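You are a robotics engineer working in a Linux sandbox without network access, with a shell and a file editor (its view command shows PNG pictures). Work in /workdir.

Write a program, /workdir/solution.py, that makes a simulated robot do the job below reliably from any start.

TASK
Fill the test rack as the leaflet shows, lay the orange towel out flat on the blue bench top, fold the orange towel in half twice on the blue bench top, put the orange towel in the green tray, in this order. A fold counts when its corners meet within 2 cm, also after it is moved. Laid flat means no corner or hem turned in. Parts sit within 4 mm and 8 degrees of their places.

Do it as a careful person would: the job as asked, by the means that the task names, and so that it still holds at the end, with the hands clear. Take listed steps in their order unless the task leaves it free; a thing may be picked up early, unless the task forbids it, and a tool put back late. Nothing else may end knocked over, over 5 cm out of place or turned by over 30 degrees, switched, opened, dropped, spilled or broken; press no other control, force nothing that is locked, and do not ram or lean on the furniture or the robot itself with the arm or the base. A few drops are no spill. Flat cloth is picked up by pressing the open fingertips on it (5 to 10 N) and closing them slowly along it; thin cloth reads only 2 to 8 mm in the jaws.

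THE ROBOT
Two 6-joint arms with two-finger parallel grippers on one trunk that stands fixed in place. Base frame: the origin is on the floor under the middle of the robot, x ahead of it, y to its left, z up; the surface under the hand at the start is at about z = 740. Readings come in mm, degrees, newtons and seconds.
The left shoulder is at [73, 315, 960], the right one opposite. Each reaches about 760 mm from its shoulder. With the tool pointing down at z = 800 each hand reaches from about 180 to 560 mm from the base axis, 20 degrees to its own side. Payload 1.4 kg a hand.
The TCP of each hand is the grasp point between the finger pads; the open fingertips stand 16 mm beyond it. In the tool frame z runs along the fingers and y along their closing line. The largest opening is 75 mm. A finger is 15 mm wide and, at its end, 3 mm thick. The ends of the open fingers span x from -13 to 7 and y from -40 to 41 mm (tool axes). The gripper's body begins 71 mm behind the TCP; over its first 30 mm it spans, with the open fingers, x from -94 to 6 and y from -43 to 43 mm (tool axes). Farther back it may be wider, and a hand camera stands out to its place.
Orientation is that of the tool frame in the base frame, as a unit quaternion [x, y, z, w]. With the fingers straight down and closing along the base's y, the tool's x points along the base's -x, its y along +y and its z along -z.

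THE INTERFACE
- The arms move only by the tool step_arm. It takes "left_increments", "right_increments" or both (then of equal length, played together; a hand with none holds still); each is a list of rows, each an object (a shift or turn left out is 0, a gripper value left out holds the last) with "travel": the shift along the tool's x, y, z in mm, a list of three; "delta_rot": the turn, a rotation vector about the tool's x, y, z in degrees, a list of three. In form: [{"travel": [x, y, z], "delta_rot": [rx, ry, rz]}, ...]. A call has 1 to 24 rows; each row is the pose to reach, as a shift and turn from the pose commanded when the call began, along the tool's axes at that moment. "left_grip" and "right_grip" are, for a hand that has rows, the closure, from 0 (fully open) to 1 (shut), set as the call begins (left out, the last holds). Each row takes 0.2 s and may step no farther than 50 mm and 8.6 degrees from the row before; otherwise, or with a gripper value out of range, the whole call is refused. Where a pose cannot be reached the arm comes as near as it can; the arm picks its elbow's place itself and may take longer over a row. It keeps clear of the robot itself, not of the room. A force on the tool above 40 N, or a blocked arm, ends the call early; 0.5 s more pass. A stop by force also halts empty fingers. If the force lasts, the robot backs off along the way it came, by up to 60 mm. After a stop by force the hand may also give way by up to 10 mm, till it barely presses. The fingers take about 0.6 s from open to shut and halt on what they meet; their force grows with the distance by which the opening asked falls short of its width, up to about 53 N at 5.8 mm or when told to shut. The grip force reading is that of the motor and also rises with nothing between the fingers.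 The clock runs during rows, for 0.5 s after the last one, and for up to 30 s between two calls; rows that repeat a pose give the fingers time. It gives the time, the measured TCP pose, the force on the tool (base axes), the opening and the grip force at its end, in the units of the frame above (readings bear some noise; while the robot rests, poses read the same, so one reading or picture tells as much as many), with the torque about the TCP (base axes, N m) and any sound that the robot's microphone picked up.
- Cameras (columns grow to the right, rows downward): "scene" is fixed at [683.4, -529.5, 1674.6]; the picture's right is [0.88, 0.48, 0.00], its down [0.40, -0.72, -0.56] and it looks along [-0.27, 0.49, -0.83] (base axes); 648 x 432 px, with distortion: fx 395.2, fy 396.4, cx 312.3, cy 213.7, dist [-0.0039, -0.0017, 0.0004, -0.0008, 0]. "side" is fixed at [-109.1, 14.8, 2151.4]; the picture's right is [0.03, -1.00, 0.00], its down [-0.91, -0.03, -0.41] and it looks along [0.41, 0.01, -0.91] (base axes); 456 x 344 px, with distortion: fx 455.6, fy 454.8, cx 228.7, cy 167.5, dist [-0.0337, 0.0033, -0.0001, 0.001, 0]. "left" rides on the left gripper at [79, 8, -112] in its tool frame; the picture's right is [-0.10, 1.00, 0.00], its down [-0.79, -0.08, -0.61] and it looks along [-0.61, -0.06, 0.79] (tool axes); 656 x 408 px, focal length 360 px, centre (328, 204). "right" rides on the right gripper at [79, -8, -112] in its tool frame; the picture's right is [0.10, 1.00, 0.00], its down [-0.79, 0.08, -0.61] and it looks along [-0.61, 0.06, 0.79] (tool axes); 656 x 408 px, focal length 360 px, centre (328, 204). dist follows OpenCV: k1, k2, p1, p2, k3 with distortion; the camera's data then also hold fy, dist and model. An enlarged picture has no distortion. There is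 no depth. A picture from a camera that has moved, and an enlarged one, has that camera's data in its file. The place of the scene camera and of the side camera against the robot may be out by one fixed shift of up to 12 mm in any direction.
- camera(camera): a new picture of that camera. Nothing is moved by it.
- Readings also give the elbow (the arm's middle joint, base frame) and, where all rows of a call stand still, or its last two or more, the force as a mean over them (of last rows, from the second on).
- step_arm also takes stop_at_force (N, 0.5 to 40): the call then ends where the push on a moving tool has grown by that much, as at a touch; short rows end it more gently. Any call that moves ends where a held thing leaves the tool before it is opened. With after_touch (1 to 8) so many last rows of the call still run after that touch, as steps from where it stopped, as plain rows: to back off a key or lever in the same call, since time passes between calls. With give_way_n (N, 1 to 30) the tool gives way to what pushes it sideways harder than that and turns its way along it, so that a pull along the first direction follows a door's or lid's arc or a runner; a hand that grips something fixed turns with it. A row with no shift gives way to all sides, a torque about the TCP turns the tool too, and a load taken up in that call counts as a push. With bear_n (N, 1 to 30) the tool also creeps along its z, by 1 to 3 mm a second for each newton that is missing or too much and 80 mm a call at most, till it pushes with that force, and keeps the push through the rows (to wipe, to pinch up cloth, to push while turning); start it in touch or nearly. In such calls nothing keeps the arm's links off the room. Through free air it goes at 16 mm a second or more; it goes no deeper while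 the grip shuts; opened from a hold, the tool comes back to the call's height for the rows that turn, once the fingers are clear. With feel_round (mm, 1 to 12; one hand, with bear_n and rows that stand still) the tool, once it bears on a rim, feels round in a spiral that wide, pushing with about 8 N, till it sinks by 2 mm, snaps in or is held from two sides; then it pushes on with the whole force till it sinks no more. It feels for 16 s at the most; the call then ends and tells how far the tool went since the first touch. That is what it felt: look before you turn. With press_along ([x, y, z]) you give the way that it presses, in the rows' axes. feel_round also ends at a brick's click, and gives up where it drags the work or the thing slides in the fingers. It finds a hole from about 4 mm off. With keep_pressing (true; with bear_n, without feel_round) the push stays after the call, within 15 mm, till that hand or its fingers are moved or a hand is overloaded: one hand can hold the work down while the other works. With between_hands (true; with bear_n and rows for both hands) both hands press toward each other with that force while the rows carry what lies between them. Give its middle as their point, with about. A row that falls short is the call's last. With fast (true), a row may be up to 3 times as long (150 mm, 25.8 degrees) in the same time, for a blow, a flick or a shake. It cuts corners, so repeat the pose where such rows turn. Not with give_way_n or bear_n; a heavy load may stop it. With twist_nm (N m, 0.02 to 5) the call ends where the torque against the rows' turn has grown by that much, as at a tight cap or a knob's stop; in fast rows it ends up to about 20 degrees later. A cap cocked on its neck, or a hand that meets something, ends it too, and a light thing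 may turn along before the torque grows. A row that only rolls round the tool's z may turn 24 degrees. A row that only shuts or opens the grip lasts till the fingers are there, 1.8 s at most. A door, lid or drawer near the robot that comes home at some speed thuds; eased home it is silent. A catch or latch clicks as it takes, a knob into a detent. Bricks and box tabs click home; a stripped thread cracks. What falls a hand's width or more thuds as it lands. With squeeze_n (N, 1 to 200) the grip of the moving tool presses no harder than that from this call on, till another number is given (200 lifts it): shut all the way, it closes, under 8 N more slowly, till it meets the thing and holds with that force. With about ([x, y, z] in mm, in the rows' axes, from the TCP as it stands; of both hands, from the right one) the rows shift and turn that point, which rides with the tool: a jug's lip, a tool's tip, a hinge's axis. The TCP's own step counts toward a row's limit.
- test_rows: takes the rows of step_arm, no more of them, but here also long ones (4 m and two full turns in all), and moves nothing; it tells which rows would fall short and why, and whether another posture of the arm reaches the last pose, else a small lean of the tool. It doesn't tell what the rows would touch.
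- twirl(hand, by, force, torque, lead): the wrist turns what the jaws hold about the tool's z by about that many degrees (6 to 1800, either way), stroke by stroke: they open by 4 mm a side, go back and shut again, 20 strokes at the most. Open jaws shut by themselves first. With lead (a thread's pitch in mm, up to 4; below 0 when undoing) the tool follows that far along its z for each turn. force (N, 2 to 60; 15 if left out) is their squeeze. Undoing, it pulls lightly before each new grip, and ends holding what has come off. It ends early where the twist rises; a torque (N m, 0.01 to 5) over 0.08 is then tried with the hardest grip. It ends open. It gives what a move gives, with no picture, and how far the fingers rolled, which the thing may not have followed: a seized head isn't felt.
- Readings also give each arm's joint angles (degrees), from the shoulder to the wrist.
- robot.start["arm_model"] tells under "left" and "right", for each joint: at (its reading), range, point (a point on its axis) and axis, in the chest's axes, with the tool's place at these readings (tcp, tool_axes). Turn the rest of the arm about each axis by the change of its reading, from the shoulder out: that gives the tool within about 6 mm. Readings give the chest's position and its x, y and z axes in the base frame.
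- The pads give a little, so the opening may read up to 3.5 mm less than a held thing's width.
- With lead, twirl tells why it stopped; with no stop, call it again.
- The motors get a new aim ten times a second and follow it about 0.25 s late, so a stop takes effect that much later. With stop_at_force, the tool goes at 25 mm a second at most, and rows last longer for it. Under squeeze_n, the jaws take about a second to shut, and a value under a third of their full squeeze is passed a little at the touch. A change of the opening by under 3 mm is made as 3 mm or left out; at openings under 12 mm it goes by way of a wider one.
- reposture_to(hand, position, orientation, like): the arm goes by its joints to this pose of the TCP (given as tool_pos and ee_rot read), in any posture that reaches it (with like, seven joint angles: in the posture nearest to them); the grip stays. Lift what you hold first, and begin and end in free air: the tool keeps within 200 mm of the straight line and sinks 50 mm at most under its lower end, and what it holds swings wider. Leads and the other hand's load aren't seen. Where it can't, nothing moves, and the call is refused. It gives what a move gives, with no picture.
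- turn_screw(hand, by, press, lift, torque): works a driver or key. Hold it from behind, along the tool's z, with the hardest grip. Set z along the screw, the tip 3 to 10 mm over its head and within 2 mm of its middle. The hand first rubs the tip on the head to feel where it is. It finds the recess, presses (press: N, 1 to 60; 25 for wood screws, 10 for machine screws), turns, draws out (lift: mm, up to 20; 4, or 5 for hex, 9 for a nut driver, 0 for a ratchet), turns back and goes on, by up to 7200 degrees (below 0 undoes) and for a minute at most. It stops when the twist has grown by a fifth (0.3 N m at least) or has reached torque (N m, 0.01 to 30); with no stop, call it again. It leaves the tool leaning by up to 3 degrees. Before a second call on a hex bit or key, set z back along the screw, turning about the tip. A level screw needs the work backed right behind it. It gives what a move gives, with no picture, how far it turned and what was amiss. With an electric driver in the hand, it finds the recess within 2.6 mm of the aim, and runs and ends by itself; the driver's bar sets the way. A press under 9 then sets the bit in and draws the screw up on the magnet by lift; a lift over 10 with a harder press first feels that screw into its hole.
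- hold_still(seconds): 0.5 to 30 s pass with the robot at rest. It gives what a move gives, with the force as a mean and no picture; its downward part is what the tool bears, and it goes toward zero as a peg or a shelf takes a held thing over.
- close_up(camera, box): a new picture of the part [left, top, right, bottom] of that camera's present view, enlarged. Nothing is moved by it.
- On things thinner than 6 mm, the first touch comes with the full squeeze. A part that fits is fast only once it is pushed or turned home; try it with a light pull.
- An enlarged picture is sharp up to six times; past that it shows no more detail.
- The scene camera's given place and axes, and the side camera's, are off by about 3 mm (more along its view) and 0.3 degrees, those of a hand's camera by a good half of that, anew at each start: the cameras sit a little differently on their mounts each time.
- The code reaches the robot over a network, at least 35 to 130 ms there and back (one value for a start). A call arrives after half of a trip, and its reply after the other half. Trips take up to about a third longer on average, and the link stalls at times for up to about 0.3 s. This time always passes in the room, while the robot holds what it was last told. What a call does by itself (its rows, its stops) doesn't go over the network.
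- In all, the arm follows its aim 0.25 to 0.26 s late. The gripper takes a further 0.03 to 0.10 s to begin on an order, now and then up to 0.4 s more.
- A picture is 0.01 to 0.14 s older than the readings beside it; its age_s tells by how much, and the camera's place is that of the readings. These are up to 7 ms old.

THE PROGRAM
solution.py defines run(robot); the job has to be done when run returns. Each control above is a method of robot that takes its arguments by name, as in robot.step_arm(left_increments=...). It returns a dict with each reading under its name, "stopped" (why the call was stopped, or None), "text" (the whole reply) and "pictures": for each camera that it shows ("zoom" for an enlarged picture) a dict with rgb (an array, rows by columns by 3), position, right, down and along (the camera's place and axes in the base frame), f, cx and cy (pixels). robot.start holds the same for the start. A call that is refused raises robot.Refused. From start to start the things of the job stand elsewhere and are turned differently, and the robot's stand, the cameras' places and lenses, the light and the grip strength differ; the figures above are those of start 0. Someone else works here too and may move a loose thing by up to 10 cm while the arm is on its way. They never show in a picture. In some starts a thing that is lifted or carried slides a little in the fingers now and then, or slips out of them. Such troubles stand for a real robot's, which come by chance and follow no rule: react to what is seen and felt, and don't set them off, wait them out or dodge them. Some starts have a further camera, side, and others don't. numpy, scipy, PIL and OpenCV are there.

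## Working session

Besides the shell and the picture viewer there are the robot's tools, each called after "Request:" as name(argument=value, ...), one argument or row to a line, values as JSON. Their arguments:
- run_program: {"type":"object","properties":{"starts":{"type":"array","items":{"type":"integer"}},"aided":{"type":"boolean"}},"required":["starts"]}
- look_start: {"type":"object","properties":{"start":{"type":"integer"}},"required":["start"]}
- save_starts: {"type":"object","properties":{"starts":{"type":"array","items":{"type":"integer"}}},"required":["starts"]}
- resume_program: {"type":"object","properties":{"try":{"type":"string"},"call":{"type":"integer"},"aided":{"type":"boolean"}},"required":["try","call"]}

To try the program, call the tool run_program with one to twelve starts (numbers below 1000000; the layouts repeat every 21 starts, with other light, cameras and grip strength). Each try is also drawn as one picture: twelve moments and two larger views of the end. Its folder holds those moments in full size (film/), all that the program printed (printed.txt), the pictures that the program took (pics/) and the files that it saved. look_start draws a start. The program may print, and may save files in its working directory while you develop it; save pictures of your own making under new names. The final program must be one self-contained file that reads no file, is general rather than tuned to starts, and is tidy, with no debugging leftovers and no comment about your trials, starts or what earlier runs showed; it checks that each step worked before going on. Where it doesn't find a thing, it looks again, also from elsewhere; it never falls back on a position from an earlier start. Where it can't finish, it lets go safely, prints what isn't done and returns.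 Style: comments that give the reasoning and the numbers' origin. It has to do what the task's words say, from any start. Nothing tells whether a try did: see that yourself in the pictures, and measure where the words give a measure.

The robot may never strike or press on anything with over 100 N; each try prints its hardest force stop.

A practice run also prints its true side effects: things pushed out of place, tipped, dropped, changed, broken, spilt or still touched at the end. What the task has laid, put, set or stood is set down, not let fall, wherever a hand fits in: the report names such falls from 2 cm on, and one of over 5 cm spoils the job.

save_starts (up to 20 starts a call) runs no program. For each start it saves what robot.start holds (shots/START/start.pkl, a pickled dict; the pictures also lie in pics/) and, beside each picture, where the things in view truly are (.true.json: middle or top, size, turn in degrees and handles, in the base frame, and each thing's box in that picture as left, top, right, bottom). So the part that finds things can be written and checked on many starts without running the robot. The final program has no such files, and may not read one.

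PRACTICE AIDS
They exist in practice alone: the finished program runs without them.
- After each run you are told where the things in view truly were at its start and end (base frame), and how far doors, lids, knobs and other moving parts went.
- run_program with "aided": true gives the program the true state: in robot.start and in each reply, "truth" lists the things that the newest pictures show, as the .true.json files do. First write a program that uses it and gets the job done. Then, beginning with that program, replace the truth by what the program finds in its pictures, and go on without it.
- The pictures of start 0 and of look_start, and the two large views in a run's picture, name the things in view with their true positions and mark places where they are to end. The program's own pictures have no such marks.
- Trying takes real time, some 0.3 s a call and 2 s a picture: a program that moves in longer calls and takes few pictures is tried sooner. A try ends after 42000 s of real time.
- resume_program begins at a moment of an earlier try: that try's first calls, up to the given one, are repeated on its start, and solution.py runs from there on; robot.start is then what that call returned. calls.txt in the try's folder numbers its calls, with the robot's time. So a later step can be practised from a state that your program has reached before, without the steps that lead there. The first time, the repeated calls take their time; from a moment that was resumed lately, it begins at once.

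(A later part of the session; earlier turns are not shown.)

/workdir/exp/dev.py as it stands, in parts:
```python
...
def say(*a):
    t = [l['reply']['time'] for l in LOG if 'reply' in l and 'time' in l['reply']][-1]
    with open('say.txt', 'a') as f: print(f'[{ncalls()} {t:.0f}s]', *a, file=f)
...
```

Request:
run_program(
  starts=[174,175,176,177,178,179,180,181,182,183,184,185],
  aided=true,
)

```text
start 174: the program ran to its end; ended at 2791 s after 1305 calls; force stops 0; side effects: kit acidity on the floor; kit vial on the floor; kit ammonia on the floor; kit vial on the floor; kit nitrite on the floor; kit vial on the floor; picture: runs/052_start174/film.png
truly, at the start (base frame, mm): acidity test bottle middle [410.0, 327.0, 776.0], turned 109.0 degrees; sample vial middle [481.0, 228.0, 770.0], turned -80.0 degrees; ammonia test bottle middle [402.0, 397.0, 776.0], turned -60.0 degrees; sample vial middle [552.0, 453.0, 770.0], turned 163.0 degrees; nitrite test bottle middle [338.0, 399.0, 776.0], turned -30.0 degrees; sample vial middle [343.0, 250.0, 770.0], turned -100.0 degrees; sample cup middle [478.0, 155.0, 765.0], turned -84.0 degrees; orange towel middle [581.0, 256.0, 763.0], its own corners [[581.0, 293.0, 743.0], [652.0, 190.0, 744.0], [586.0, 150.0, 776.0], [484.0, 340.0, 743.0]], 28% lying open; blue bench top top [665.0, -10.0, 740.0], turned -90.0 degrees; green tray top [580.0, -350.0, 744.0], turned -90.0 degrees; test rack middle [395.0, -330.0, 754.0], turned -90.0 degrees
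truly, at the end (base frame, mm): orange towel middle [437.0, 182.0, 752.0], its own corners [[378.0, 272.0, 743.0], [384.0, 274.0, 767.0], [373.0, 279.0, 756.0], [371.0, 277.0, 751.0]], 26% lying open; blue bench top top [665.0, -10.0, 740.0], turned -90.0 degrees; green tray top [580.0, -350.0, 744.0], turned -90.0 degrees; test rack middle [395.0, -330.0, 754.0], turned -90.0 degrees
Trying again: the hem that lies open ends at neither hand.
Trying again: the hem that lies open ends at neither hand.
Trying again: a move ended early: stopped in row 16 (left hand): the held thing left the tool; the commanded pose is now the measured one.
Done after 827 s: laying the towel flat.
Done after 887 s: the first fold.
The folded towel's corners lie 16 mm apart.
Done after 966 s: the second fold.
Trying again: no corner of the towel lay free.
Done after 1432 s: laying the towel flat.
Done after 1492 s: the first fold.
The folded towel's corners lie 29 mm apart.
Done after 1580 s: the second fold.
Trying again: the hem that lies open ends at neither hand.
Trying again: the right hand has caught both flaps.
Trying again: the hem that lies open ends at neither hand.
Done after 2197 s: laying the towel flat.
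Done after 2256 s: the first fold.
Trying again: the second fold has not worked; it covers [155. 239.] mm.
Trying again: the hem that lies open ends at neither hand.
Done after 2589 s: laying the towel flat.
Done after 2648 s: the first fold.
Trying again: the left hand does not catch both layers.
The folded towel's corners lie 16 mm apart.
Done after 2791 s: the second fold.

start 175: the program ran to its end; ended at 2819 s after 1382 calls; force stops 0; side effects: kit acidity on the floor; kit vial on the floor; kit ammonia on the floor; kit nitrite on the floor; kit vial on the floor; kit cup on the floor; picture: runs/052_start175/film.png
truly, at the start (base frame, mm): acidity test bottle middle [392.0, 423.0, 776.0], turned -3.0 degrees; sample vial middle [344.0, 184.0, 770.0], turned -156.0 degrees; ammonia test bottle middle [473.0, 205.0, 776.0], turned -54.0 degrees; sample vial middle [558.0, 615.0, 770.0], turned -9.0 degrees; nitrite test bottle middle [386.0, 126.0, 776.0], turned -167.0 degrees; sample vial middle [523.0, 502.0, 770.0], turned 45.0 degrees; sample cup middle [355.0, 370.0, 765.0], turned 155.0 degrees; orange towel middle [573.0, 321.0, 762.0], its own corners [[575.0, 358.0, 743.0], [651.0, 258.0, 743.0], [594.0, 215.0, 750.0], [477.0, 400.0, 743.0]], 30% lying open; blue bench top top [665.0, 40.0, 740.0], turned -90.0 degrees; green tray top [580.0, -300.0, 744.0], turned -90.0 degrees; test rack middle [395.0, -280.0, 754.0], turned -90.0 degrees
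truly, at the end (base frame, mm): acidity test bottle middle [338.0, 653.0, 13.0], turned -20.0 degrees; sample vial middle [212.0, 637.0, 10.0], turned -64.0 degrees; ammonia test bottle middle [128.0, 603.0, 13.0], turned -144.0 degrees; sample vial middle [558.0, 615.0, 770.0], turned -9.0 degrees; nitrite test bottle middle [258.0, 608.0, 13.0], turned -67.0 degrees; sample vial middle [-102.0, 377.0, 10.0], turned 108.0 degrees; sample cup middle [342.0, 541.0, 17.0], turned -121.0 degrees; orange towel middle [460.0, 64.0, 743.0], its own corners [[320.0, -130.0, 745.0], [316.0, 257.0, 746.0], [590.0, 261.0, 743.0], [551.0, -97.0, 743.0]], 99% lying open; blue bench top top [665.0, 40.0, 740.0], turned -90.0 degrees; green tray top [580.0, -300.0, 744.0], turned -90.0 degrees; test rack middle [395.0, -280.0, 754.0], turned -90.0 degrees
Done after 499 s: laying the towel flat.
Done after 550 s: the first fold.
The folded towel's corners lie 10 mm apart.
Done after 624 s: the second fold.
Trying again: the hem that lies open ends at neither hand.
Done after 940 s: laying the towel flat.
Done after 994 s: the first fold.
Trying again: the left hand does not catch both layers.
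The folded towel's corners lie 48 mm apart.
Done after 1140 s: the second fold.
Done after 1351 s: laying the towel flat.
Done after 1406 s: the first fold.
The folded towel's corners lie 45 mm apart.
Done after 1482 s: the second fold.
Done after 1803 s: laying the towel flat.
Done after 1854 s: the first fold.
The folded towel's corners lie 127 mm apart.
Trying again: a move ended early: stopped in row 9 (left hand): the held thing left the tool; the commanded pose is now the measured one.
Trying again: the hem that lies open ends at neither hand.
Done after 2264 s: laying the towel flat.
Done after 2313 s: the first fold.
The folded towel's corners lie 13 mm apart.
Done after 2392 s: the second fold.
Done after 2538 s: laying the towel flat.
Done after 2592 s: the first fold.
Trying again: the second fold has not worked; it covers [163. 206.] mm.
Trying again: the towel does not come to lie flat.

start 176: the program ran to its end; ended at 2736 s after 1307 calls; force stops 0; side effects: kit acidity on the floor; kit vial on the floor; kit ammonia on the floor; kit vial on the floor; kit nitrite on the floor; kit vial on the floor; picture: runs/052_start176/film.png
truly, at the start (base frame, mm): acidity test bottle middle [499.0, 165.0, 776.0], turned -43.0 degrees; sample vial middle [479.0, 270.0, 770.0], turned -167.0 degrees; ammonia test bottle middle [425.0, 250.0, 776.0], turned 99.0 degrees; sample vial middle [388.0, 361.0, 770.0], turned -110.0 degrees; nitrite test bottle middle [464.0, 405.0, 776.0], turned -126.0 degrees; sample vial middle [349.0, 227.0, 770.0], turned -14.0 degrees; sample cup middle [438.0, 125.0, 765.0], turned 31.0 degrees; orange towel middle [647.0, 346.0, 761.0], its own corners [[647.0, 380.0, 743.0], [723.0, 279.0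, 743.0], [654.0, 245.0, 773.0], [550.0, 420.0, 743.0]], 28% lying open; blue bench top top [665.0, 40.0, 740.0], turned -90.0 degrees; green tray top [580.0, -300.0, 744.0], turned -90.0 degrees; test rack middle [395.0, -280.0, 754.0], turned -90.0 degrees
truly, at the end (base frame, mm): acidity test bottle middle [133.0, 1510.0, 13.0], turned 7.0 degrees; sample vial middle [246.0, 562.0, 10.0], turned -83.0 degrees; sample vial middle [-14.0, 593.0, 10.0], turned -130.0 degrees; sample cup middle [92.0, 772.0, 17.0], turned 168.0 degrees; orange towel middle [444.0, 230.0, 752.0], its own corners [[393.0, 337.0, 754.0], [397.0, 336.0, 748.0], [405.0, 328.0, 743.0], [386.0, 322.0, 762.0]], 27% lying open; blue bench top top [665.0, 40.0, 740.0], turned -90.0 degrees; green tray top [580.0, -300.0, 744.0], turned -90.0 degrees; test rack middle [395.0, -280.0, 754.0], turned -90.0 degrees
Trying again: the hem that lies open ends at neither hand.
Trying again: the towel's corner is not where it was.
Done after 466 s: laying the towel flat.
Trying again: the first fold has not worked; it covers [149. 417.] mm.
Trying again: the hem that lies open ends at neither hand.
Done after 823 s: laying the towel flat.
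Done after 878 s: the first fold.
The folded towel's corners lie 134 mm apart.
Trying again: the hem that lies open ends at neither hand.
Trying again: the towel's corner is not where it was.
Trying again: the hem that lies open ends at neither hand.
Done after 1961 s: laying the towel flat.
Done after 2015 s: the first fold.
The folded towel's corners lie 17 mm apart.
Done after 2098 s: the second fold.
Done after 2322 s: laying the towel flat.
Done after 2377 s: the first fold.
The folded towel's corners lie 15 mm apart.
Done after 2455 s: the second fold.
Done after 2606 s: laying the towel flat.
Done after 2660 s: the first fold.
The folded towel's corners lie 17 mm apart.
Done after 2736 s: the second fold.

start 177: the program ran to its end; ended at 3131 s after 1542 calls; force stops 0; side effects: kit acidity on the floor; kit vial on the floor; kit ammonia on the floor; kit vial on the floor; kit nitrite on the floor; kit vial on the floor; picture: runs/052_start177/film.png
truly, at the start (base frame, mm): acidity test bottle middle [422.0, 537.0, 776.0], turned -66.0 degrees; sample vial middle [350.0, 457.0, 770.0], turned -60.0 degrees; ammonia test bottle middle [505.0, 534.0, 776.0], turned -121.0 degrees; sample vial middle [348.0, 148.0, 770.0], turned 41.0 degrees; nitrite test bottle middle [523.0, 188.0, 776.0], turned -74.0 degrees; sample vial middle [451.0, 277.0, 770.0], turned -173.0 degrees; sample cup middle [385.0, 285.0, 765.0], turned 109.0 degrees; orange towel middle [598.0, 319.0, 761.0], its own corners [[591.0, 348.0, 742.0], [681.0, 266.0, 744.0], [616.0, 220.0, 774.0], [487.0, 381.0, 743.0]], 28% lying open; blue bench top top [665.0, 40.0, 740.0], turned -90.0 degrees; green tray top [580.0, -300.0, 744.0], turned -90.0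 degrees; test rack middle [395.0, -280.0, 754.0], turned -90.0 degrees
truly, at the end (base frame, mm): nitrite test bottle middle [58.0, 656.0, 13.0], turned 158.0 degrees; orange towel middle [425.0, 188.0, 753.0], its own corners [[365.0, 286.0, 755.0], [369.0, 281.0, 750.0], [368.0, 280.0, 743.0], [376.0, 276.0, 772.0]], 26% lying open; blue bench top top [665.0, 40.0, 740.0], turned -90.0 degrees; green tray top [580.0, -300.0, 744.0], turned -90.0 degrees; test rack middle [395.0, -280.0, 754.0], turned -90.0 degrees
Done after 389 s: laying the towel flat.
Done after 444 s: the first fold.
Trying again: the left hand does not catch both layers.
The folded towel's corners lie 32 mm apart.
Done after 581 s: the second fold.
Done after 989 s: laying the towel flat.
Done after 1043 s: the first fold.
Trying again: the left hand does not catch both layers.
Trying again: the left hand does not catch both layers.
The folded towel's corners lie 25 mm apart.
Done after 1236 s: the second fold.
Done after 1372 s: laying the towel flat.
Done after 1427 s: the first fold.
The folded towel's corners lie 27 mm apart.
Done after 1509 s: the second fold.
Trying again: the hem that lies open ends at neither hand.
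Trying again: the hem that lies open ends at neither hand.
Trying again: the towel's corner is not where it was.
Done after 2087 s: laying the towel flat.
Done after 2142 s: the first fold.
Trying again: the left hand does not catch both layers.
The folded towel's corners lie 31 mm apart.
Done after 2278 s: the second fold.
Trying again: the towel's corner is not where it was.
Trying again: the towel's corner is not where it was.
Done after 2938 s: laying the towel flat.
Done after 2992 s: the first fold.
Trying again: the left hand does not catch both layers.
The folded towel's corners lie 21 mm apart.
Done after 3131 s: the second fold.

start 178: the program ran to its end; ended at 3067 s after 1471 calls; force stops 0; side effects: kit acidity on the floor; kit vial on the floor; kit ammonia on the floor; kit nitrite on the floor; kit vial on the floor; kit cup on the floor; picture: runs/052_start178/film.png
truly, at the start (base frame, mm): acidity test bottle middle [225.0, 126.0, 776.0], turned -117.0 degrees; sample vial middle [259.0, 460.0, 770.0], turned 159.0 degrees; ammonia test bottle middle [340.0, 409.0, 776.0], turned -32.0 degrees; sample vial middle [253.0, 317.0, 770.0], turned 8.0 degrees; nitrite test bottle middle [441.0, 515.0, 776.0], turned 59.0 degrees; sample vial middle [461.0, 207.0, 770.0], turned 161.0 degrees; sample cup middle [351.0, 296.0, 765.0], turned 107.0 degrees; orange towel middle [511.0, 342.0, 761.0], its own corners [[515.0, 373.0, 743.0], [585.0, 258.0, 743.0], [536.0, 230.0, 759.0], [428.0, 428.0, 743.0]], 29% lying open; blue bench top top [565.0, 40.0, 740.0], turned -90.0 degrees; green tray top [480.0, -300.0, 744.0], turned -90.0 degrees; test rack middle [295.0, -280.0, 754.0], turned -90.0 degrees; towel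 tray middle [480.0, -300.0, 755.0], turned -90.0 degrees
truly, at the end (base frame, mm): sample vial middle [248.0, 315.0, 750.0], turned 9.0 degrees; nitrite test bottle middle [306.0, 214.0, 13.0], turned 26.0 degrees; orange towel middle [385.0, 78.0, 743.0], its own corners [[507.0, -123.0, 743.0], [503.0, 257.0, 743.0], [250.0, 275.0, 747.0], [238.0, -111.0, 743.0]], 99% lying open; blue bench top top [565.0, 40.0, 740.0], turned -90.0 degrees; green tray top [480.0, -300.0, 744.0], turned -90.0 degrees; test rack middle [295.0, -280.0, 754.0], turned -90.0 degrees; towel tray middle [480.0, -300.0, 755.0], turned -90.0 degrees
Trying again: the hem that lies open ends at neither hand.
Done after 878 s: laying the towel flat.
Trying again: the first fold has not worked; it covers [147. 416.] mm.
Trying again: the hem that lies open ends at neither hand.
Done after 2571 s: laying the towel flat.
Done after 2628 s: the first fold.
The folded towel's corners lie 30 mm apart.
Done after 2715 s: the second fold.
Trying again: the towel does not come to lie flat.

start 179: the program ran to its end; ended at 2818 s after 1372 calls; force stops 0; side effects: kit acidity on the floor; kit vial on the floor; kit ammonia on the floor; kit vial on the floor; kit vial on the floor; kit cup on the floor; picture: runs/052_start179/film.png
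truly, at the start (base frame, mm): acidity test bottle middle [374.0, 316.0, 776.0], turned 13.0 degrees; sample vial middle [373.0, 114.0, 770.0], turned 168.0 degrees; ammonia test bottle middle [458.0, 460.0, 776.0], turned -105.0 degrees; sample vial middle [318.0, 105.0, 770.0], turned -90.0 degrees; nitrite test bottle middle [404.0, 507.0, 776.0], turned -1.0 degrees; sample vial middle [411.0, 453.0, 770.0], turned -168.0 degrees; sample cup middle [451.0, 156.0, 765.0], turned -17.0 degrees; orange towel middle [582.0, 343.0, 762.0], its own corners [[586.0, 371.0, 743.0], [564.0, 222.0, 743.0], [576.0, 238.0, 752.0], [510.0, 436.0, 743.0]], 29% lying open; blue bench top top [615.0, -10.0, 740.0], turned -90.0 degrees; green tray top [530.0, -350.0, 744.0], turned -90.0 degrees; test rack middle [345.0, -330.0, 754.0], turned -90.0 degrees
truly, at the end (base frame, mm): sample vial middle [-4.0, 359.0, 10.0], turned -89.0 degrees; nitrite test bottle middle [404.0, 507.0, 776.0], turned -1.0 degrees; sample vial middle [118.0, 545.0, 10.0], turned -156.0 degrees; orange towel middle [408.0, 23.0, 746.0], its own corners [[514.0, 67.0, 748.0], [540.0, -169.0, 746.0], [264.0, -160.0, 746.0], [331.0, 209.0, 753.0]], 83% lying open; blue bench top top [615.0, -10.0, 740.0], turned -90.0 degrees; green tray top [530.0, -350.0, 744.0], turned -90.0 degrees; test rack middle [345.0, -330.0, 754.0], turned -90.0 degrees; towel tray middle [530.0, -350.0, 755.0], turned -90.0 degrees
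Done after 483 s: laying the towel flat.
Done after 539 s: the first fold.
Trying again: the left hand does not catch both layers.
The folded towel's corners lie 9 mm apart.
Done after 675 s: the second fold.
Done after 832 s: laying the towel flat.
Done after 889 s: the first fold.
Trying again: the left hand does not catch both layers.
The folded towel's corners lie 9 mm apart.
Done after 1028 s: the second fold.
Done after 1176 s: laying the towel flat.
Done after 1233 s: the first fold.
The folded towel's corners lie 22 mm apart.
Done after 1312 s: the second fold.
Done after 1464 s: laying the towel flat.
Done after 1520 s: the first fold.
The folded towel's corners lie 13 mm apart.
Done after 1599 s: the second fold.
Done after 1818 s: laying the towel flat.
Done after 1875 s: the first fold.
The folded towel's corners lie 17 mm apart.
Done after 1956 s: the second fold.
Done after 2210 s: laying the towel flat.
Done after 2267 s: the first fold.
The folded towel's corners lie 17 mm apart.
Done after 2346 s: the second fold.
Trying again: the right hand has caught both flaps.
Trying again: the towel does not come to lie flat.

start 180: the program ran to its end; ended at 2879 s after 1381 calls; force stops 0; side effects: kit acidity on the floor; kit vial on the floor; kit ammonia on the floor; kit vial on the floor; kit nitrite on the floor; kit vial on the floor; picture: runs/052_start180/film.png
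truly, at the start (base frame, mm): acidity test bottle middle [566.0, 479.0, 776.0], turned 95.0 degrees; sample vial middle [382.0, 255.0, 770.0], turned 153.0 degrees; ammonia test bottle middle [399.0, 174.0, 776.0], turned 38.0 degrees; sample vial middle [401.0, 448.0, 770.0], turned -33.0 degrees; nitrite test bottle middle [462.0, 390.0, 776.0], turned 133.0 degrees; sample vial middle [422.0, 112.0, 770.0], turned 82.0 degrees; sample cup middle [368.0, 332.0, 765.0], turned 14.0 degrees; orange towel middle [604.0, 329.0, 763.0], its own corners [[602.0, 363.0, 743.0], [685.0, 265.0, 743.0], [619.0, 227.0, 776.0], [503.0, 399.0, 743.0]], 27% lying open; blue bench top top [665.0, 40.0, 740.0], turned -90.0 degrees; green tray top [580.0, -300.0, 744.0], turned -90.0 degrees; test rack middle [395.0, -280.0, 754.0], turned -90.0 degrees
truly, at the end (base frame, mm): ammonia test bottle middle [208.0, 674.0, 13.0], turned 24.0 degrees; sample cup middle [207.0, 181.0, 17.0], turned -107.0 degrees; orange towel middle [436.0, 199.0, 753.0], its own corners [[382.0, 289.0, 743.0], [372.0, 287.0, 763.0], [366.0, 299.0, 752.0], [373.0, 295.0, 747.0]], 27% lying open; blue bench top top [665.0, 40.0, 740.0], turned -90.0 degrees; green tray top [580.0, -300.0, 744.0], turned -90.0 degrees; test rack middle [395.0, -280.0, 754.0], turned -90.0 degrees
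Done after 541 s: laying the towel flat.
Done after 596 s: the first fold.
The folded towel's corners lie 19 mm apart.
Done after 678 s: the second fold.
Trying again: the hem that lies open ends at neither hand.
Trying again: the hem that lies open ends at neither hand.
Done after 1402 s: laying the towel flat.
Trying again: the first fold has not worked; it covers [147. 416.] mm.
Done after 1662 s: laying the towel flat.
Trying again: the first fold has not worked; it covers [152. 424.] mm.
Trying again: the hem that lies open ends at neither hand.
Done after 2010 s: laying the towel flat.
Done after 2066 s: the first fold.
The folded towel's corners lie 12 mm apart.
Done after 2148 s: the second fold.
Trying again: a move ended early: stopped in row 11 (left hand): the held thing left the tool; the commanded pose is now the measured one.
Done after 2438 s: laying the towel flat.
Done after 2494 s: the first fold.
The folded towel's corners lie 18 mm apart.
Done after 2579 s: the second fold.
Done after 2741 s: laying the towel flat.
Done after 2796 s: the first fold.
The folded towel's corners lie 13 mm apart.
Done after 2878 s: the second fold.

start 181: the program ran to its end; ended at 2621 s after 1278 calls; force stops 0; side effects: kit vial on the floor; kit vial on the floor; kit cup on the floor; picture: runs/052_start181/film.png
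truly, at the start (base frame, mm): acidity test bottle middle [400.0, 319.0, 776.0], turned -92.0 degrees; sample vial middle [218.0, 647.0, 770.0], turned 97.0 degrees; ammonia test bottle middle [263.0, 638.0, 776.0], turned 92.0 degrees; sample vial middle [317.0, 596.0, 770.0], turned 66.0 degrees; nitrite test bottle middle [266.0, 244.0, 776.0], turned 164.0 degrees; sample vial middle [194.0, 238.0, 770.0], turned 86.0 degrees; sample cup middle [279.0, 416.0, 765.0], turned -15.0 degrees; orange towel middle [446.0, 458.0, 762.0], its own corners [[443.0, 495.0, 743.0], [523.0, 397.0, 744.0], [455.0, 357.0, 777.0], [343.0, 534.0, 743.0]], 27% lying open; blue bench top top [515.0, 190.0, 740.0], turned -90.0 degrees; green tray top [430.0, -150.0, 744.0], turned -90.0 degrees; test rack middle [245.0, -130.0, 754.0], turned -90.0 degrees; towel tray middle [430.0, -150.0, 755.0], turned -90.0 degrees
truly, at the end (base frame, mm): acidity test bottle middle [210.0, 811.0, 753.0], turned -46.0 degrees; sample vial middle [432.0, 897.0, 10.0], turned -123.0 degrees; ammonia test bottle middle [214.0, 726.0, 753.0], turned -113.0 degrees; nitrite test bottle middle [266.0, 775.0, 753.0], turned 39.0 degrees; sample vial middle [194.0, 238.0, 770.0], turned 86.0 degrees; orange towel middle [394.0, 224.0, 744.0], its own corners [[477.0, 51.0, 743.0], [523.0, 426.0, 743.0], [249.0, 409.0, 745.0], [251.0, 37.0, 743.0]], 95% lying open; blue bench top top [515.0, 190.0, 740.0], turned -90.0 degrees; green tray top [430.0, -150.0, 744.0], turned -90.0 degrees; test strip pack middle [230.0, -845.0, 756.0], turned -89.0 degrees; barley pellet pack middle [315.0, -845.0, 759.0], turned -89.0 degrees; liner patch pack middle [400.0, -845.0, 753.0], turned -91.0 degrees
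Done after 378 s: laying the towel flat.
Done after 436 s: the first fold.
The folded towel's corners lie 23 mm apart.
Done after 516 s: the second fold.
Trying again: the left hand does not hold the towel.
Trying again: the hem that lies open ends at neither hand.
Done after 1210 s: laying the towel flat.
Done after 1268 s: the first fold.
The folded towel's corners lie 23 mm apart.
Done after 1347 s: the second fold.
Trying again: the hem that lies open ends at neither hand.
Done after 1600 s: laying the towel flat.
Done after 1659 s: the first fold.
The folded towel's corners lie 16 mm apart.
Done after 1743 s: the second fold.
Trying again: a move ended early: stopped in row 14 (left hand): the held thing left the tool; the commanded pose is now the measured one.
Trying again: the hem that lies open ends at neither hand.
Trying again: the hem that lies open ends at neither hand.
Done after 2180 s: laying the towel flat.
Trying again: the first fold has not worked; it covers [155. 415.] mm.
Trying again: the right hand has caught both flaps.
Trying again: the hem that lies open ends at neither hand.
Trying again: the towel does not come to lie flat.

start 182: the program ran to its end; ended at 2751 s after 1324 calls; force stops 0; side effects: kit acidity on the floor; kit ammonia on the floor; kit vial on the floor; kit nitrite on the floor; kit vial on the floor; kit cup on the floor; picture: runs/052_start182/film.png
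truly, at the start (base frame, mm): acidity test bottle middle [353.0, 457.0, 776.0], turned 111.0 degrees; sample vial middle [449.0, 605.0, 770.0], turned -144.0 degrees; ammonia test bottle middle [464.0, 219.0, 776.0], turned 105.0 degrees; sample vial middle [423.0, 321.0, 770.0], turned 82.0 degrees; nitrite test bottle middle [329.0, 140.0, 776.0], turned -63.0 degrees; sample vial middle [387.0, 553.0, 770.0], turned -111.0 degrees; sample cup middle [334.0, 255.0, 765.0], turned 17.0 degrees; orange towel middle [586.0, 375.0, 762.0], its own corners [[586.0, 407.0, 743.0], [651.0, 301.0, 744.0], [578.0, 271.0, 775.0], [493.0, 462.0, 743.0]], 27% lying open; blue bench top top [615.0, 90.0, 740.0], turned -90.0 degrees; green tray top [530.0, -250.0, 744.0], turned -90.0 degrees; test rack middle [345.0, -230.0, 754.0], turned -90.0 degrees; towel tray middle [530.0, -250.0, 755.0], turned -90.0 degrees
truly, at the end (base frame, mm): acidity test bottle middle [-130.0, 632.0, 13.0], turned 180.0 degrees; sample vial middle [449.0, 605.0, 770.0], turned -144.0 degrees; sample cup middle [25.0, 619.0, 17.0], turned 176.0 degrees; orange towel middle [382.0, 219.0, 752.0], its own corners [[318.0, 318.0, 748.0], [313.0, 322.0, 755.0], [334.0, 308.0, 760.0], [329.0, 306.0, 743.0]], 28% lying open; blue bench top top [615.0, 90.0, 740.0], turned -90.0 degrees; green tray top [530.0, -250.0, 744.0], turned -90.0 degrees; test rack middle [345.0, -230.0, 754.0], turned -90.0 degrees
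Done after 351 s: laying the towel flat.
Done after 411 s: the first fold.
The folded towel's corners lie 18 mm apart.
Done after 490 s: the second fold.
Trying again: a move ended early: stopped in row 22 (left hand): the held thing left the tool; the commanded pose is now the measured one.
Trying again: the towel has not unfolded as it hung.
Trying again: the hem that lies open ends at neither hand.
Done after 905 s: laying the towel flat.
Trying again: the first fold has not worked; it covers [156. 419.] mm.
Done after 1157 s: laying the towel flat.
Trying again: the first fold has not worked; it covers [155. 419.] mm.
Done after 1364 s: laying the towel flat.
Trying again: the first fold has not worked; it covers [157. 415.] mm.
Done after 1628 s: laying the towel flat.
Trying again: the first fold has not worked; it covers [155. 421.] mm.
Done after 1830 s: laying the towel flat.
Trying again: the first fold has not worked; it covers [154. 416.] mm.
Done after 2034 s: laying the towel flat.
Trying again: the first fold has not worked; it covers [156. 419.] mm.
Trying again: the towel's corner is not where it was.
Done after 2345 s: laying the towel flat.
Trying again: the first fold has not worked; it covers [163. 415.] mm.
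Done after 2611 s: laying the towel flat.
Done after 2670 s: the first fold.
The folded towel's corners lie 23 mm apart.
Done after 2751 s: the second fold.

start 183: the program ran to its end; ended at 2815 s after 1354 calls; force stops 1, the hardest at 40 N; side effects: kit acidity on the floor; kit vial on the floor; kit vial on the floor; kit nitrite on the floor; kit cup on the floor; picture: runs/052_start183/film.png
truly, at the start (base frame, mm): acidity test bottle middle [340.0, 272.0, 776.0], turned 50.0 degrees; sample vial middle [314.0, 338.0, 770.0], turned -66.0 degrees; ammonia test bottle middle [279.0, 594.0, 776.0], turned 131.0 degrees; sample vial middle [269.0, 452.0, 770.0], turned -9.0 degrees; nitrite test bottle middle [334.0, 125.0, 776.0], turned -17.0 degrees; sample vial middle [285.0, 493.0, 770.0], turned 62.0 degrees; sample cup middle [333.0, 210.0, 765.0], turned -168.0 degrees; orange towel middle [501.0, 398.0, 760.0], its own corners [[521.0, 438.0, 743.0], [544.0, 318.0, 744.0], [457.0, 282.0, 743.0], [441.0, 516.0, 743.0]], 30% lying open; blue bench top top [565.0, 40.0, 740.0], turned -90.0 degrees; green tray top [480.0, -300.0, 744.0], turned -90.0 degrees; test rack middle [295.0, -280.0, 754.0], turned -90.0 degrees; towel tray middle [480.0, -300.0, 755.0], turned -90.0 degrees
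truly, at the end (base frame, mm): acidity test bottle middle [194.0, 397.0, 13.0], turned -166.0 degrees; ammonia test bottle middle [279.0, 594.0, 776.0], turned 131.0 degrees; sample vial middle [285.0, 493.0, 770.0], turned 63.0 degrees; orange towel middle [368.0, 185.0, 752.0], its own corners [[313.0, 295.0, 745.0], [306.0, 273.0, 758.0], [305.0, 269.0, 763.0], [311.0, 281.0, 744.0]], 27% lying open; blue bench top top [565.0, 40.0, 740.0], turned -90.0 degrees; green tray top [480.0, -300.0, 744.0], turned -90.0 degrees; test rack middle [295.0, -280.0, 754.0], turned -90.0 degrees; towel tray middle [480.0, -300.0, 755.0], turned -90.0 degrees
Trying again: the hem that lies open ends at neither hand.
Trying again: the hem that lies open ends at neither hand.
Done after 651 s: laying the towel flat.
Done after 708 s: the first fold.
The folded towel's corners lie 27 mm apart.
Done after 797 s: the second fold.
Trying again: the hem that lies open ends at neither hand.
Done after 1063 s: laying the towel flat.
Done after 1120 s: the first fold.
The folded towel's corners lie 18 mm apart.
Done after 1205 s: the second fold.
Done after 1433 s: laying the towel flat.
Done after 1490 s: the first fold.
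Trying again: the second fold has not worked; it covers [162. 206.] mm.
Done after 1732 s: laying the towel flat.
Done after 1790 s: the first fold.
The folded towel's corners lie 16 mm apart.
Done after 1875 s: the second fold.
Done after 2038 s: laying the towel flat.
Done after 2095 s: the first fold.
Trying again: the left hand does not catch both layers.
Trying again: the second fold has not worked; it covers [163. 221.] mm.
Done after 2430 s: laying the towel flat.
Trying again: the first fold has not worked; it covers [150. 415.] mm.
Done after 2644 s: laying the towel flat.
Done after 2698 s: the first fold.
Trying again: the second fold has not worked; it covers [146. 227.] mm.
Trying again: the towel does not come to lie flat.

start 184: the program ran to its end; ended at 2689 s after 1555 calls; force stops 0; side effects: kit acidity on the floor; kit vial on the floor; kit ammonia on the floor; kit vial on the floor; kit vial on the floor; kit towel on the floor; picture: runs/052_start184/film.png
truly, at the start (base frame, mm): acidity test bottle middle [298.0, 208.0, 776.0], turned -50.0 degrees; sample vial middle [296.0, 142.0, 770.0], turned 97.0 degrees; ammonia test bottle middle [365.0, 426.0, 776.0], turned -80.0 degrees; sample vial middle [258.0, 400.0, 770.0], turned 90.0 degrees; nitrite test bottle middle [294.0, 582.0, 776.0], turned -147.0 degrees; sample vial middle [311.0, 481.0, 770.0], turned -57.0 degrees; sample cup middle [262.0, 305.0, 765.0], turned -43.0 degrees; orange towel middle [517.0, 315.0, 761.0], its own corners [[515.0, 346.0, 742.0], [581.0, 241.0, 744.0], [508.0, 212.0, 772.0], [423.0, 398.0, 743.0]], 28% lying open; blue bench top top [565.0, 40.0, 740.0], turned -90.0 degrees; green tray top [480.0, -300.0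, 744.0], turned -90.0 degrees; test rack middle [295.0, -280.0, 754.0], turned -90.0 degrees; towel tray middle [480.0, -300.0, 755.0], turned -90.0 degrees
truly, at the end (base frame, mm): nitrite test bottle middle [294.0, 582.0, 776.0], turned -147.0 degrees; sample cup middle [253.0, 203.0, 765.0], turned -6.0 degrees; orange towel middle [194.0, -67.0, 64.0], its own corners [[263.0, -192.0, 3.0], [247.0, -105.0, 46.0], [141.0, 66.0, 112.0], [285.0, -3.0, 7.0]], 24% lying open; green tray top [480.0, -300.0, 744.0], turned -90.0 degrees; test rack middle [295.0, -280.0, 754.0], turned -90.0 degrees; towel tray middle [480.0, -300.0, 755.0], turned -90.0 degrees
Trying again: the hem that lies open ends at neither hand.
Trying again: a move ended early: stopped in row 3 (left hand): the held thing left the tool; the commanded pose is now the measured one.
Trying again: the towel is not to be seen.
Trying again: the towel is not to be seen.
Trying again: the towel is not to be seen.
Trying again: the towel is not to be seen.
Trying again: the towel is not to be seen.
Trying again: the towel is not to be seen.
Trying again: the towel is not to be seen.
Trying again: the towel is not to be seen.
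Trying again: the towel is not to be seen.
Trying again: the towel is not to be seen.
Trying again: the towel is not to be seen.
Trying again: the towel is not to be seen.
Trying again: the towel is not to be seen.
Trying again: the towel is not to be seen.
Trying again: the towel is not to be seen.
Trying again: the towel is not to be seen.
Trying again: the towel is not to be seen.
Trying again: the towel is not to be seen.
Trying again: the towel is not to be seen.
Trying again: the towel is not to be seen.
Trying again: the towel is not to be seen.
Trying again: the towel is not to be seen.
Trying again: the towel is not to be seen.
Trying again: the towel is not to be seen.
Trying again: the towel is not to be seen.
Trying again: the towel is not to be seen.
Trying again: the towel is not to be seen.
Trying again: the towel is not to be seen.
Trying again: the towel is not to be seen.
Trying again: the towel is not to be seen.
Trying again: the towel is not to be seen.
Trying again: the towel is not to be seen.
Trying again: the towel is not to be seen.
Trying again: the towel is not to be seen.
Trying again: the towel is not to be seen.
Trying again: the towel is not to be seen.
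Trying again: the towel is not to be seen.
Trying again: the towel is not to be seen.
Trying again: the towel is not to be seen.
Trying again: the towel is not to be seen.
Trying again: the towel is not to be seen.
Trying again: the towel is not to be seen.
Trying again: the towel is not to be seen.
Trying again: the towel is not to be seen.
Trying again: the towel is not to be seen.
Trying again: the towel is not to be seen.
Trying again: the towel is not to be seen.
Trying again: the towel is not to be seen.
Trying again: the towel is not to be seen.
Trying again: the towel is not to be seen.
Trying again: the towel is not to be seen.
Trying again: the towel is not to be seen.

start 185: the program ran to its end; ended at 2281 s after 1081 calls; force stops 0; side effects: kit vial on the floor; kit ammonia on the floor; kit vial on the floor; kit nitrite on the floor; kit vial on the floor; kit cup on the floor; picture: runs/052_start185/film.png
truly, at the start (base frame, mm): acidity test bottle middle [520.0, 427.0, 776.0], turned -41.0 degrees; sample vial middle [289.0, 486.0, 770.0], turned 70.0 degrees; ammonia test bottle middle [396.0, 317.0, 776.0], turned -81.0 degrees; sample vial middle [363.0, 187.0, 770.0], turned 166.0 degrees; nitrite test bottle middle [435.0, 438.0, 776.0], turned -155.0 degrees; sample vial middle [306.0, 429.0, 770.0], turned 145.0 degrees; sample cup middle [378.0, 125.0, 765.0], turned 15.0 degrees; orange towel middle [568.0, 288.0, 762.0], its own corners [[568.0, 323.0, 743.0], [645.0, 220.0, 743.0], [572.0, 188.0, 771.0], [470.0, 364.0, 743.0]], 28% lying open; blue bench top top [615.0, -10.0, 740.0], turned -90.0 degrees; green tray top [530.0, -350.0, 744.0], turned -90.0 degrees; test rack middle [345.0, -330.0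, 754.0], turned -90.0 degrees
truly, at the end (base frame, mm): acidity test bottle middle [194.0, 48.0, 58.0], turned -1.0 degrees; ammonia test bottle middle [222.0, 238.0, 13.0], turned 13.0 degrees; nitrite test bottle middle [320.0, 244.0, 13.0], turned 2.0 degrees; orange towel middle [377.0, 190.0, 753.0], its own corners [[314.0, 267.0, 779.0], [331.0, 287.0, 743.0], [319.0, 286.0, 745.0], [309.0, 287.0, 752.0]], 26% lying open; blue bench top top [615.0, -10.0, 740.0], turned -90.0 degrees; green tray top [530.0, -350.0, 744.0], turned -90.0 degrees; test rack middle [345.0, -330.0, 754.0], turned -90.0 degrees; towel tray middle [530.0, -350.0, 755.0], turned -90.0 degrees
Trying again: a move ended early: stopped in row 11 (right hand): the held thing left the tool; the commanded pose is now the measured one.
Trying again: no corner of the towel lay free.
Trying again: the hem that lies open ends at neither hand.
Done after 1253 s: laying the towel flat.
Trying again: the first fold has not worked; it covers [154. 417.] mm.
Done after 1515 s: laying the towel flat.
Trying again: the first fold has not worked; it covers [157. 423.] mm.
Done after 1722 s: laying the towel flat.
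Done after 1782 s: the first fold.
The folded towel's corners lie 32 mm apart.
Done after 1881 s: the second fold.
Trying again: the hem that lies open ends at neither hand.
Done after 2141 s: laying the towel flat.
Done after 2198 s: the first fold.
The folded towel's corners lie 27 mm apart.
Done after 2281 s: the second fold.
```

```bash
cd /workdir; cat > tools/m3.py <<'E'
# one line per fold cycle
import re,glob,ast,sys,numpy as np
def arr(s): return np.array(ast.literal_eval(s))
for d in sorted(sum((glob.glob(f'/workdir/runs/{r}_start*') for r in sys.argv[1:]),[])):
    L=open(d+'/say.txt').read().splitlines(); out=''
    for i,l in enumerate(L):
        if 'STEP the first' in l or 'STEP laying' in l:
            if out: print(out)
            out=''
        m=re.search(r'\[(\d+) .*RECT fold1 \[.*?\] (-?\d+) \[(.*?)\].*top-bottom (.*)',l)
        if m: out=f"{d[-3:]}:{m[1]:>4} {[round(float(x)) for x in m[3].split()]} {arr(m[4])[:,:2].tolist()}"; n=0
        m=re.search(r'corner \[.*top-bottom (.*)',l)
        if m: tb=arr(m[1])[:,:2].tolist()
        m=re.search(r"closed \[\('left', (\S+),",l)
        if m and out: out+=f" w{m[1]}"; out+=f"{tb}" if float(m[1])>0 and out.count(' w')>1 else ''
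        m=re.search(r'RECT fold2 \[.*?\] (-?\d+) \[(.*?)\].*stack (\[\[.*\]\]) cyc \[(.*)\] max (\d+)',l)
        if m: out+=f" => {arr(m[3]).tolist()} max {m[5]}"
        m=re.search(r'GAP \S+ \S+ \S+ (\S+)',l)
        if m: out+=f" seen {m[1]}"
    if out: print(out)
E
python3 tools/m3.py 052 | sed 's/, /,/g'
```

```text
174: 418 [149,408] [[-11,12],[-17,23]] w5.7 w8.4[[-11,12],[-23,26]] => [[9,-24,2],[-4,3,3],[-2,17,7],[-2,3,19]] max 44 seen 15.5
174: 706 [153,405] [[5,11],[6,10]] w3.6 w8.7[[4,10],[-4,20]] => [[3,2,5],[7,13,13],[-1,-4,14],[-9,-12,21]] max 31 seen 29.4
174:1047 [154,405] [[-7,9],[-12,7]] w3.9 w6.3[[-8,10],[-8,-14]] => [[-18,72,3],[81,-157,7],[-25,55,13],[-38,30,40]] max 251
174:1235 [154,406] [[-12,5],[-10,5]] w3.6 w5.4[[-11,7],[-15,15]] w3.9[[-11,8],[-7,1]] w7.8[[-10,-17],[-15,13]] => [[1,-3,3],[-5,1,11],[-3,3,16],[7,-1,27]] max 13 seen 16.3
175: 267 [154,405] [[-7,7],[-6,5]] w4.0 w6.6[[-9,10],[-4,-8]] => [[10,29,3],[4,20,8],[-5,3,33],[-10,-52,40]] max 84 seen 10.0
175: 479 [154,406] [[-7,8],[-13,7]] w5.8 w4.3[[-7,7],[-11,6]] w7.0[[-6,3],[-10,4]] w7.1[[-7,3],[-7,5]] w9.6[[-7,3],[-5,5]] => [[12,44,5],[8,49,12],[-9,-54,25],[-10,-39,45]] max 105 seen 48.3
175: 683 [156,406] [[-16,7],[-14,8]] w3.4 w10.0[[-22,17],[-11,7]] => [[19,32,3],[12,44,11],[-11,-56,26],[-20,-21,54]] max 104 seen 45.0
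175: 900 [153,403] [[-12,6],[-15,2]] w5.7 w9.5[[-12,6],[-10,4]] => [[18,44,3],[8,49,13],[-10,-55,27],[-15,-37,41]] max 107 seen 126.6
175:1124 [155,406] [[-6,5],[-10,6]] w4.0 w9.2[[-9,8],[-9,4]] => [[6,-2,3],[0,5,8],[-4,5,13],[-2,-7,19]] max 14 seen 12.6
175:1263 [157,406] [[-13,8],[-11,8]] w3.5 w7.6[[-14,6],[-17,18]] => [[18,0,3],[-19,-2,8],[9,12,8],[-9,-10,23]] max 38
176: 250 [149,417] [[5,19],[-15,21]]
176: 424 [156,403] [[-11,5],[-13,6]] w3.7 w8.6[[-6,9],[-16,15]] => [[12,27,3],[10,38,13],[-14,-53,35],[-8,-11,60]] max 95 seen 133.8
176: 962 [153,409] [[-7,9],[-8,6]] w4.0 w8.4[[-11,17],[-13,3]] => [[14,4,3],[-7,-6,9],[0,9,9],[-7,-8,16]] max 25 seen 17.5
176:1133 [155,409] [[-12,6],[-8,8]] w3.7 w7.5[[-9,9],[-14,17]] => [[9,-3,3],[4,9,9],[-8,0,11],[-4,-4,21]] max 18 seen 15.1
176:1270 [153,405] [[-7,6],[-13,3]] w5.5 w7.3[[-6,6],[-10,9]] => [[9,-2,3],[1,5,8],[-2,6,14],[-9,-8,22]] max 20 seen 16.8
177: 223 [154,407] [[-18,6],[-13,7]] w3.6 w4.6[[-16,-6],[-18,17]] w4.1[[-17,3],[-10,-8]] w10.5[[-15,-18],[-16,4]] => [[2,1,3],[-13,-1,8],[-2,5,19],[12,-6,34]] max 26 seen 31.6
177: 519 [154,398] [[-6,7],[-6,5]] w3.6 w4.4[[-9,14],[-5,6]] w4.1[[4,3],[-6,5]] w5.4[[-6,12],[-5,5]] w4.2[[-7,6],[-5,5]] w10.9[[-8,10],[2,-11]] => [[8,6,3],[10,1,8],[-9,0,20],[-10,-6,30]] max 23 seen 24.8
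177: 709 [153,404] [[-10,4],[-10,7]] w3.7 w9.0[[-7,11],[-15,17]] => [[11,3,3],[5,14,10],[-12,-6,12],[-4,-11,25]] max 27 seen 27.2
177:1048 [156,404] [[-14,5],[-12,5]] w3.7 w5.3[[-15,7],[-19,15]] w4.1[[-15,7],[-16,8]] w9.2[[-14,-15],[-18,15]] => [[4,8,3],[-10,-9,7],[-3,6,11],[9,-6,49]] max 23 seen 31.1
177:1474 [155,406] [[-8,7],[-9,6]] w3.4 w5.4[[-14,16],[-4,7]] w4.2[[-30,0],[-3,6]] w8.3[[20,-13],[2,-10]] => [[-1,0,3],[0,0,10],[-4,5,15],[6,-4,32]] max 15 seen 20.6
178: 447 [148,416] [[9,15],[-14,18]]
178:1257 [157,413] [[-13,7],[-19,8]] w9.8 w10.7[[-14,6],[-20,12]] => [[4,-3,3],[-7,5,8],[-10,6,14],[12,-8,22]] max 27 seen 30.0
179: 260 [158,405] [[-5,0],[-7,6]] w3.8 w5.2[[-2,10],[-12,13]] w4.2[[-3,10],[-5,4]] w9.9[[-3,17],[-15,15]] => [[12,-6,3],[8,9,8],[-14,-1,12],[-6,0,19]] max 26 seen 8.9
179: 434 [158,405] [[-8,7],[-7,5]] w2.1 w4.4[[-13,17],[-4,10]] w6.1[[-5,6],[-3,9]] w7.3[[-9,12],[-2,12]] => [[9,-6,3],[7,4,9],[-11,4,11],[-6,-2,27]] max 24 seen 8.9
179: 603 [157,404] [[-9,3],[-11,5]] w3.8 w8.4[[-8,-15],[-16,14]] => [[1,5,3],[-5,5,11],[-3,-4,21],[8,-6,29]] max 18 seen 22.2
179: 740 [155,405] [[-9,3],[-18,3]] w3.1 w5.9[[-14,14],[-20,8]] => [[17,-4,3],[-2,3,4],[-11,5,8],[-3,-4,23]] max 30 seen 12.8
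179: 908 [154,409] [[-8,6],[-9,8]] w3.8 w8.0[[-7,5],[-13,16]] => [[11,2,3],[4,10,9],[-12,-5,10],[-3,-7,18]] max 25 seen 16.6
179:1098 [154,407] [[-10,6],[15,-4]] w3.8 w9.9[[-14,14],[-16,1]] => [[14,0,3],[0,7,6],[-14,-4,11],[1,-3,26]] max 29 seen 17.0
180: 287 [156,407] [[-18,6],[-12,6]] w3.9 w5.8[[-13,-14],[-15,14]] => [[13,7,3],[-3,7,8],[-7,-8,24],[-3,-6,35]] max 26 seen 18.8
180: 698 [147,416] [[9,17],[-16,16]]
180: 825 [152,424] [[8,26],[24,-27]]
180: 999 [153,409] [[-10,6],[-9,4]] w3.8 w6.3[[-10,6],[-13,14]] => [[10,-7,3],[2,2,6],[-6,9,10],[-5,-4,24]] max 23 seen 12.0
180:1201 [156,406] [[-7,5],[-12,6]] w3.4 w6.1[[-14,16],[-7,11]] => [[4,0,3],[-3,7,10],[-4,0,14],[3,-8,28]] max 17 seen 18.0
180:1342 [154,407] [[-12,5],[-7,6]] w7.6 w8.4[[-7,7],[-7,7]] => [[8,-3,3],[0,2,7],[-7,6,12],[-1,-5,23]] max 19 seen 13.4
181: 205 [152,405] [[-9,6],[-7,10]] w3.6 w6.7[[-4,-19],[-8,15]] => [[5,6,3],[4,14,8],[-8,-12,14],[0,-8,25]] max 30 seen 22.8
181: 614 [154,404] [[-9,2],[-20,6]] w4.1 w8.4[[-6,4],[-22,15]] => [[1,-6,3],[-3,2,8],[-9,6,13],[11,-1,20]] max 22 seen 23.4
181: 802 [151,401] [[-8,7],[-9,4]] w8.9 w11.0[[-7,6],[-5,5]] => [[3,1,3],[-2,6,9],[-2,2,15],[1,-9,25]] max 15 seen 15.5
181:1084 [155,415] [[7,20],[20,-20]]
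182: 197 [156,412] [[-13,8],[-9,7]] w4.0 w8.0[[-5,-15],[-9,9]] => [[4,4,3],[0,6,11],[-4,0,14],[0,-11,25]] max 18 seen 18.0
182: 456 [156,419] [[6,21],[21,-19]]
182: 580 [155,419] [[2,17],[-19,17]]
182: 680 [157,415] [[5,17],[-12,18]]
182: 807 [155,421] [[8,19],[17,-19]]
182: 905 [154,416] [[7,15],[-13,17]]
182:1003 [156,419] [[6,16],[-12,19]]
182:1158 [163,415] [[-35,19],[26,-16]]
182:1285 [158,412] [[-16,8],[14,-9]] w3.8 w11.2[[-9,14],[19,-16]] => [[5,-7,3],[-5,4,8],[-10,8,15],[10,-5,20]] max 25 seen 23.3
183: 337 [148,412] [[-14,16],[5,16]] w3.8 w10.2[[-13,19],[-7,-14]] => [[12,15,5],[4,1,8],[-13,-7,11],[-2,-9,24]] max 34 seen 27.3
183: 529 [153,405] [[-16,5],[-15,7]] w3.2 w7.4[[-13,13],[-20,18]] => [[10,-9,3],[-2,3,6],[-11,6,9],[2,0,25]] max 27 seen 17.9
183: 701 [152,406] [[-8,8],[-9,6]] w3.5 w6.4[[-13,18],[-3,9]] => [[12,0,3],[-12,-2,9],[8,7,10],[-9,-4,24]] max 25
183: 847 [154,406] [[-12,4],[-13,7]] w8.3 w8.0[[-3,11],[-13,9]] => [[1,-6,3],[-2,4,8],[-3,8,14],[4,-6,22]] max 16 seen 15.6
183: 990 [154,402] [[-6,4],[-9,3]] w3.5 w4.8[[-9,13],[-9,3]] w4.2[[1,3],[-10,3]] w5.8[[-2,10],[-9,4]] => [[-28,53,3],[-38,57,10],[108,-144,18],[-42,33,31]] max 250
183:1188 [150,415] [[9,17],[-18,18]]
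183:1292 [153,412] [[0,15],[0,17]] w3.8 w7.7[[-2,-14],[-1,18]] => [[2,1,4],[4,15,5],[-2,-6,18],[-3,-10,23]] max 27
185: 612 [154,417] [[7,16],[16,-17]]
185: 740 [157,423] [[7,28],[25,-28]]
185: 840 [157,412] [[-16,30],[-9,14]] w9.2 w3.1[[4,14],[-10,17]] w7.1[[-2,-17],[-11,18]] => [[6,2,3],[8,16,4],[-11,-4,14],[-3,-14,18]] max 32 seen 32.3
185:1040 [159,409] [[-10,8],[-19,8]] w3.7 w7.1[[-15,15],[-17,-4]] => [[12,5,3],[0,4,5],[-9,5,12],[-4,-14,39]] max 26 seen 26.9
```

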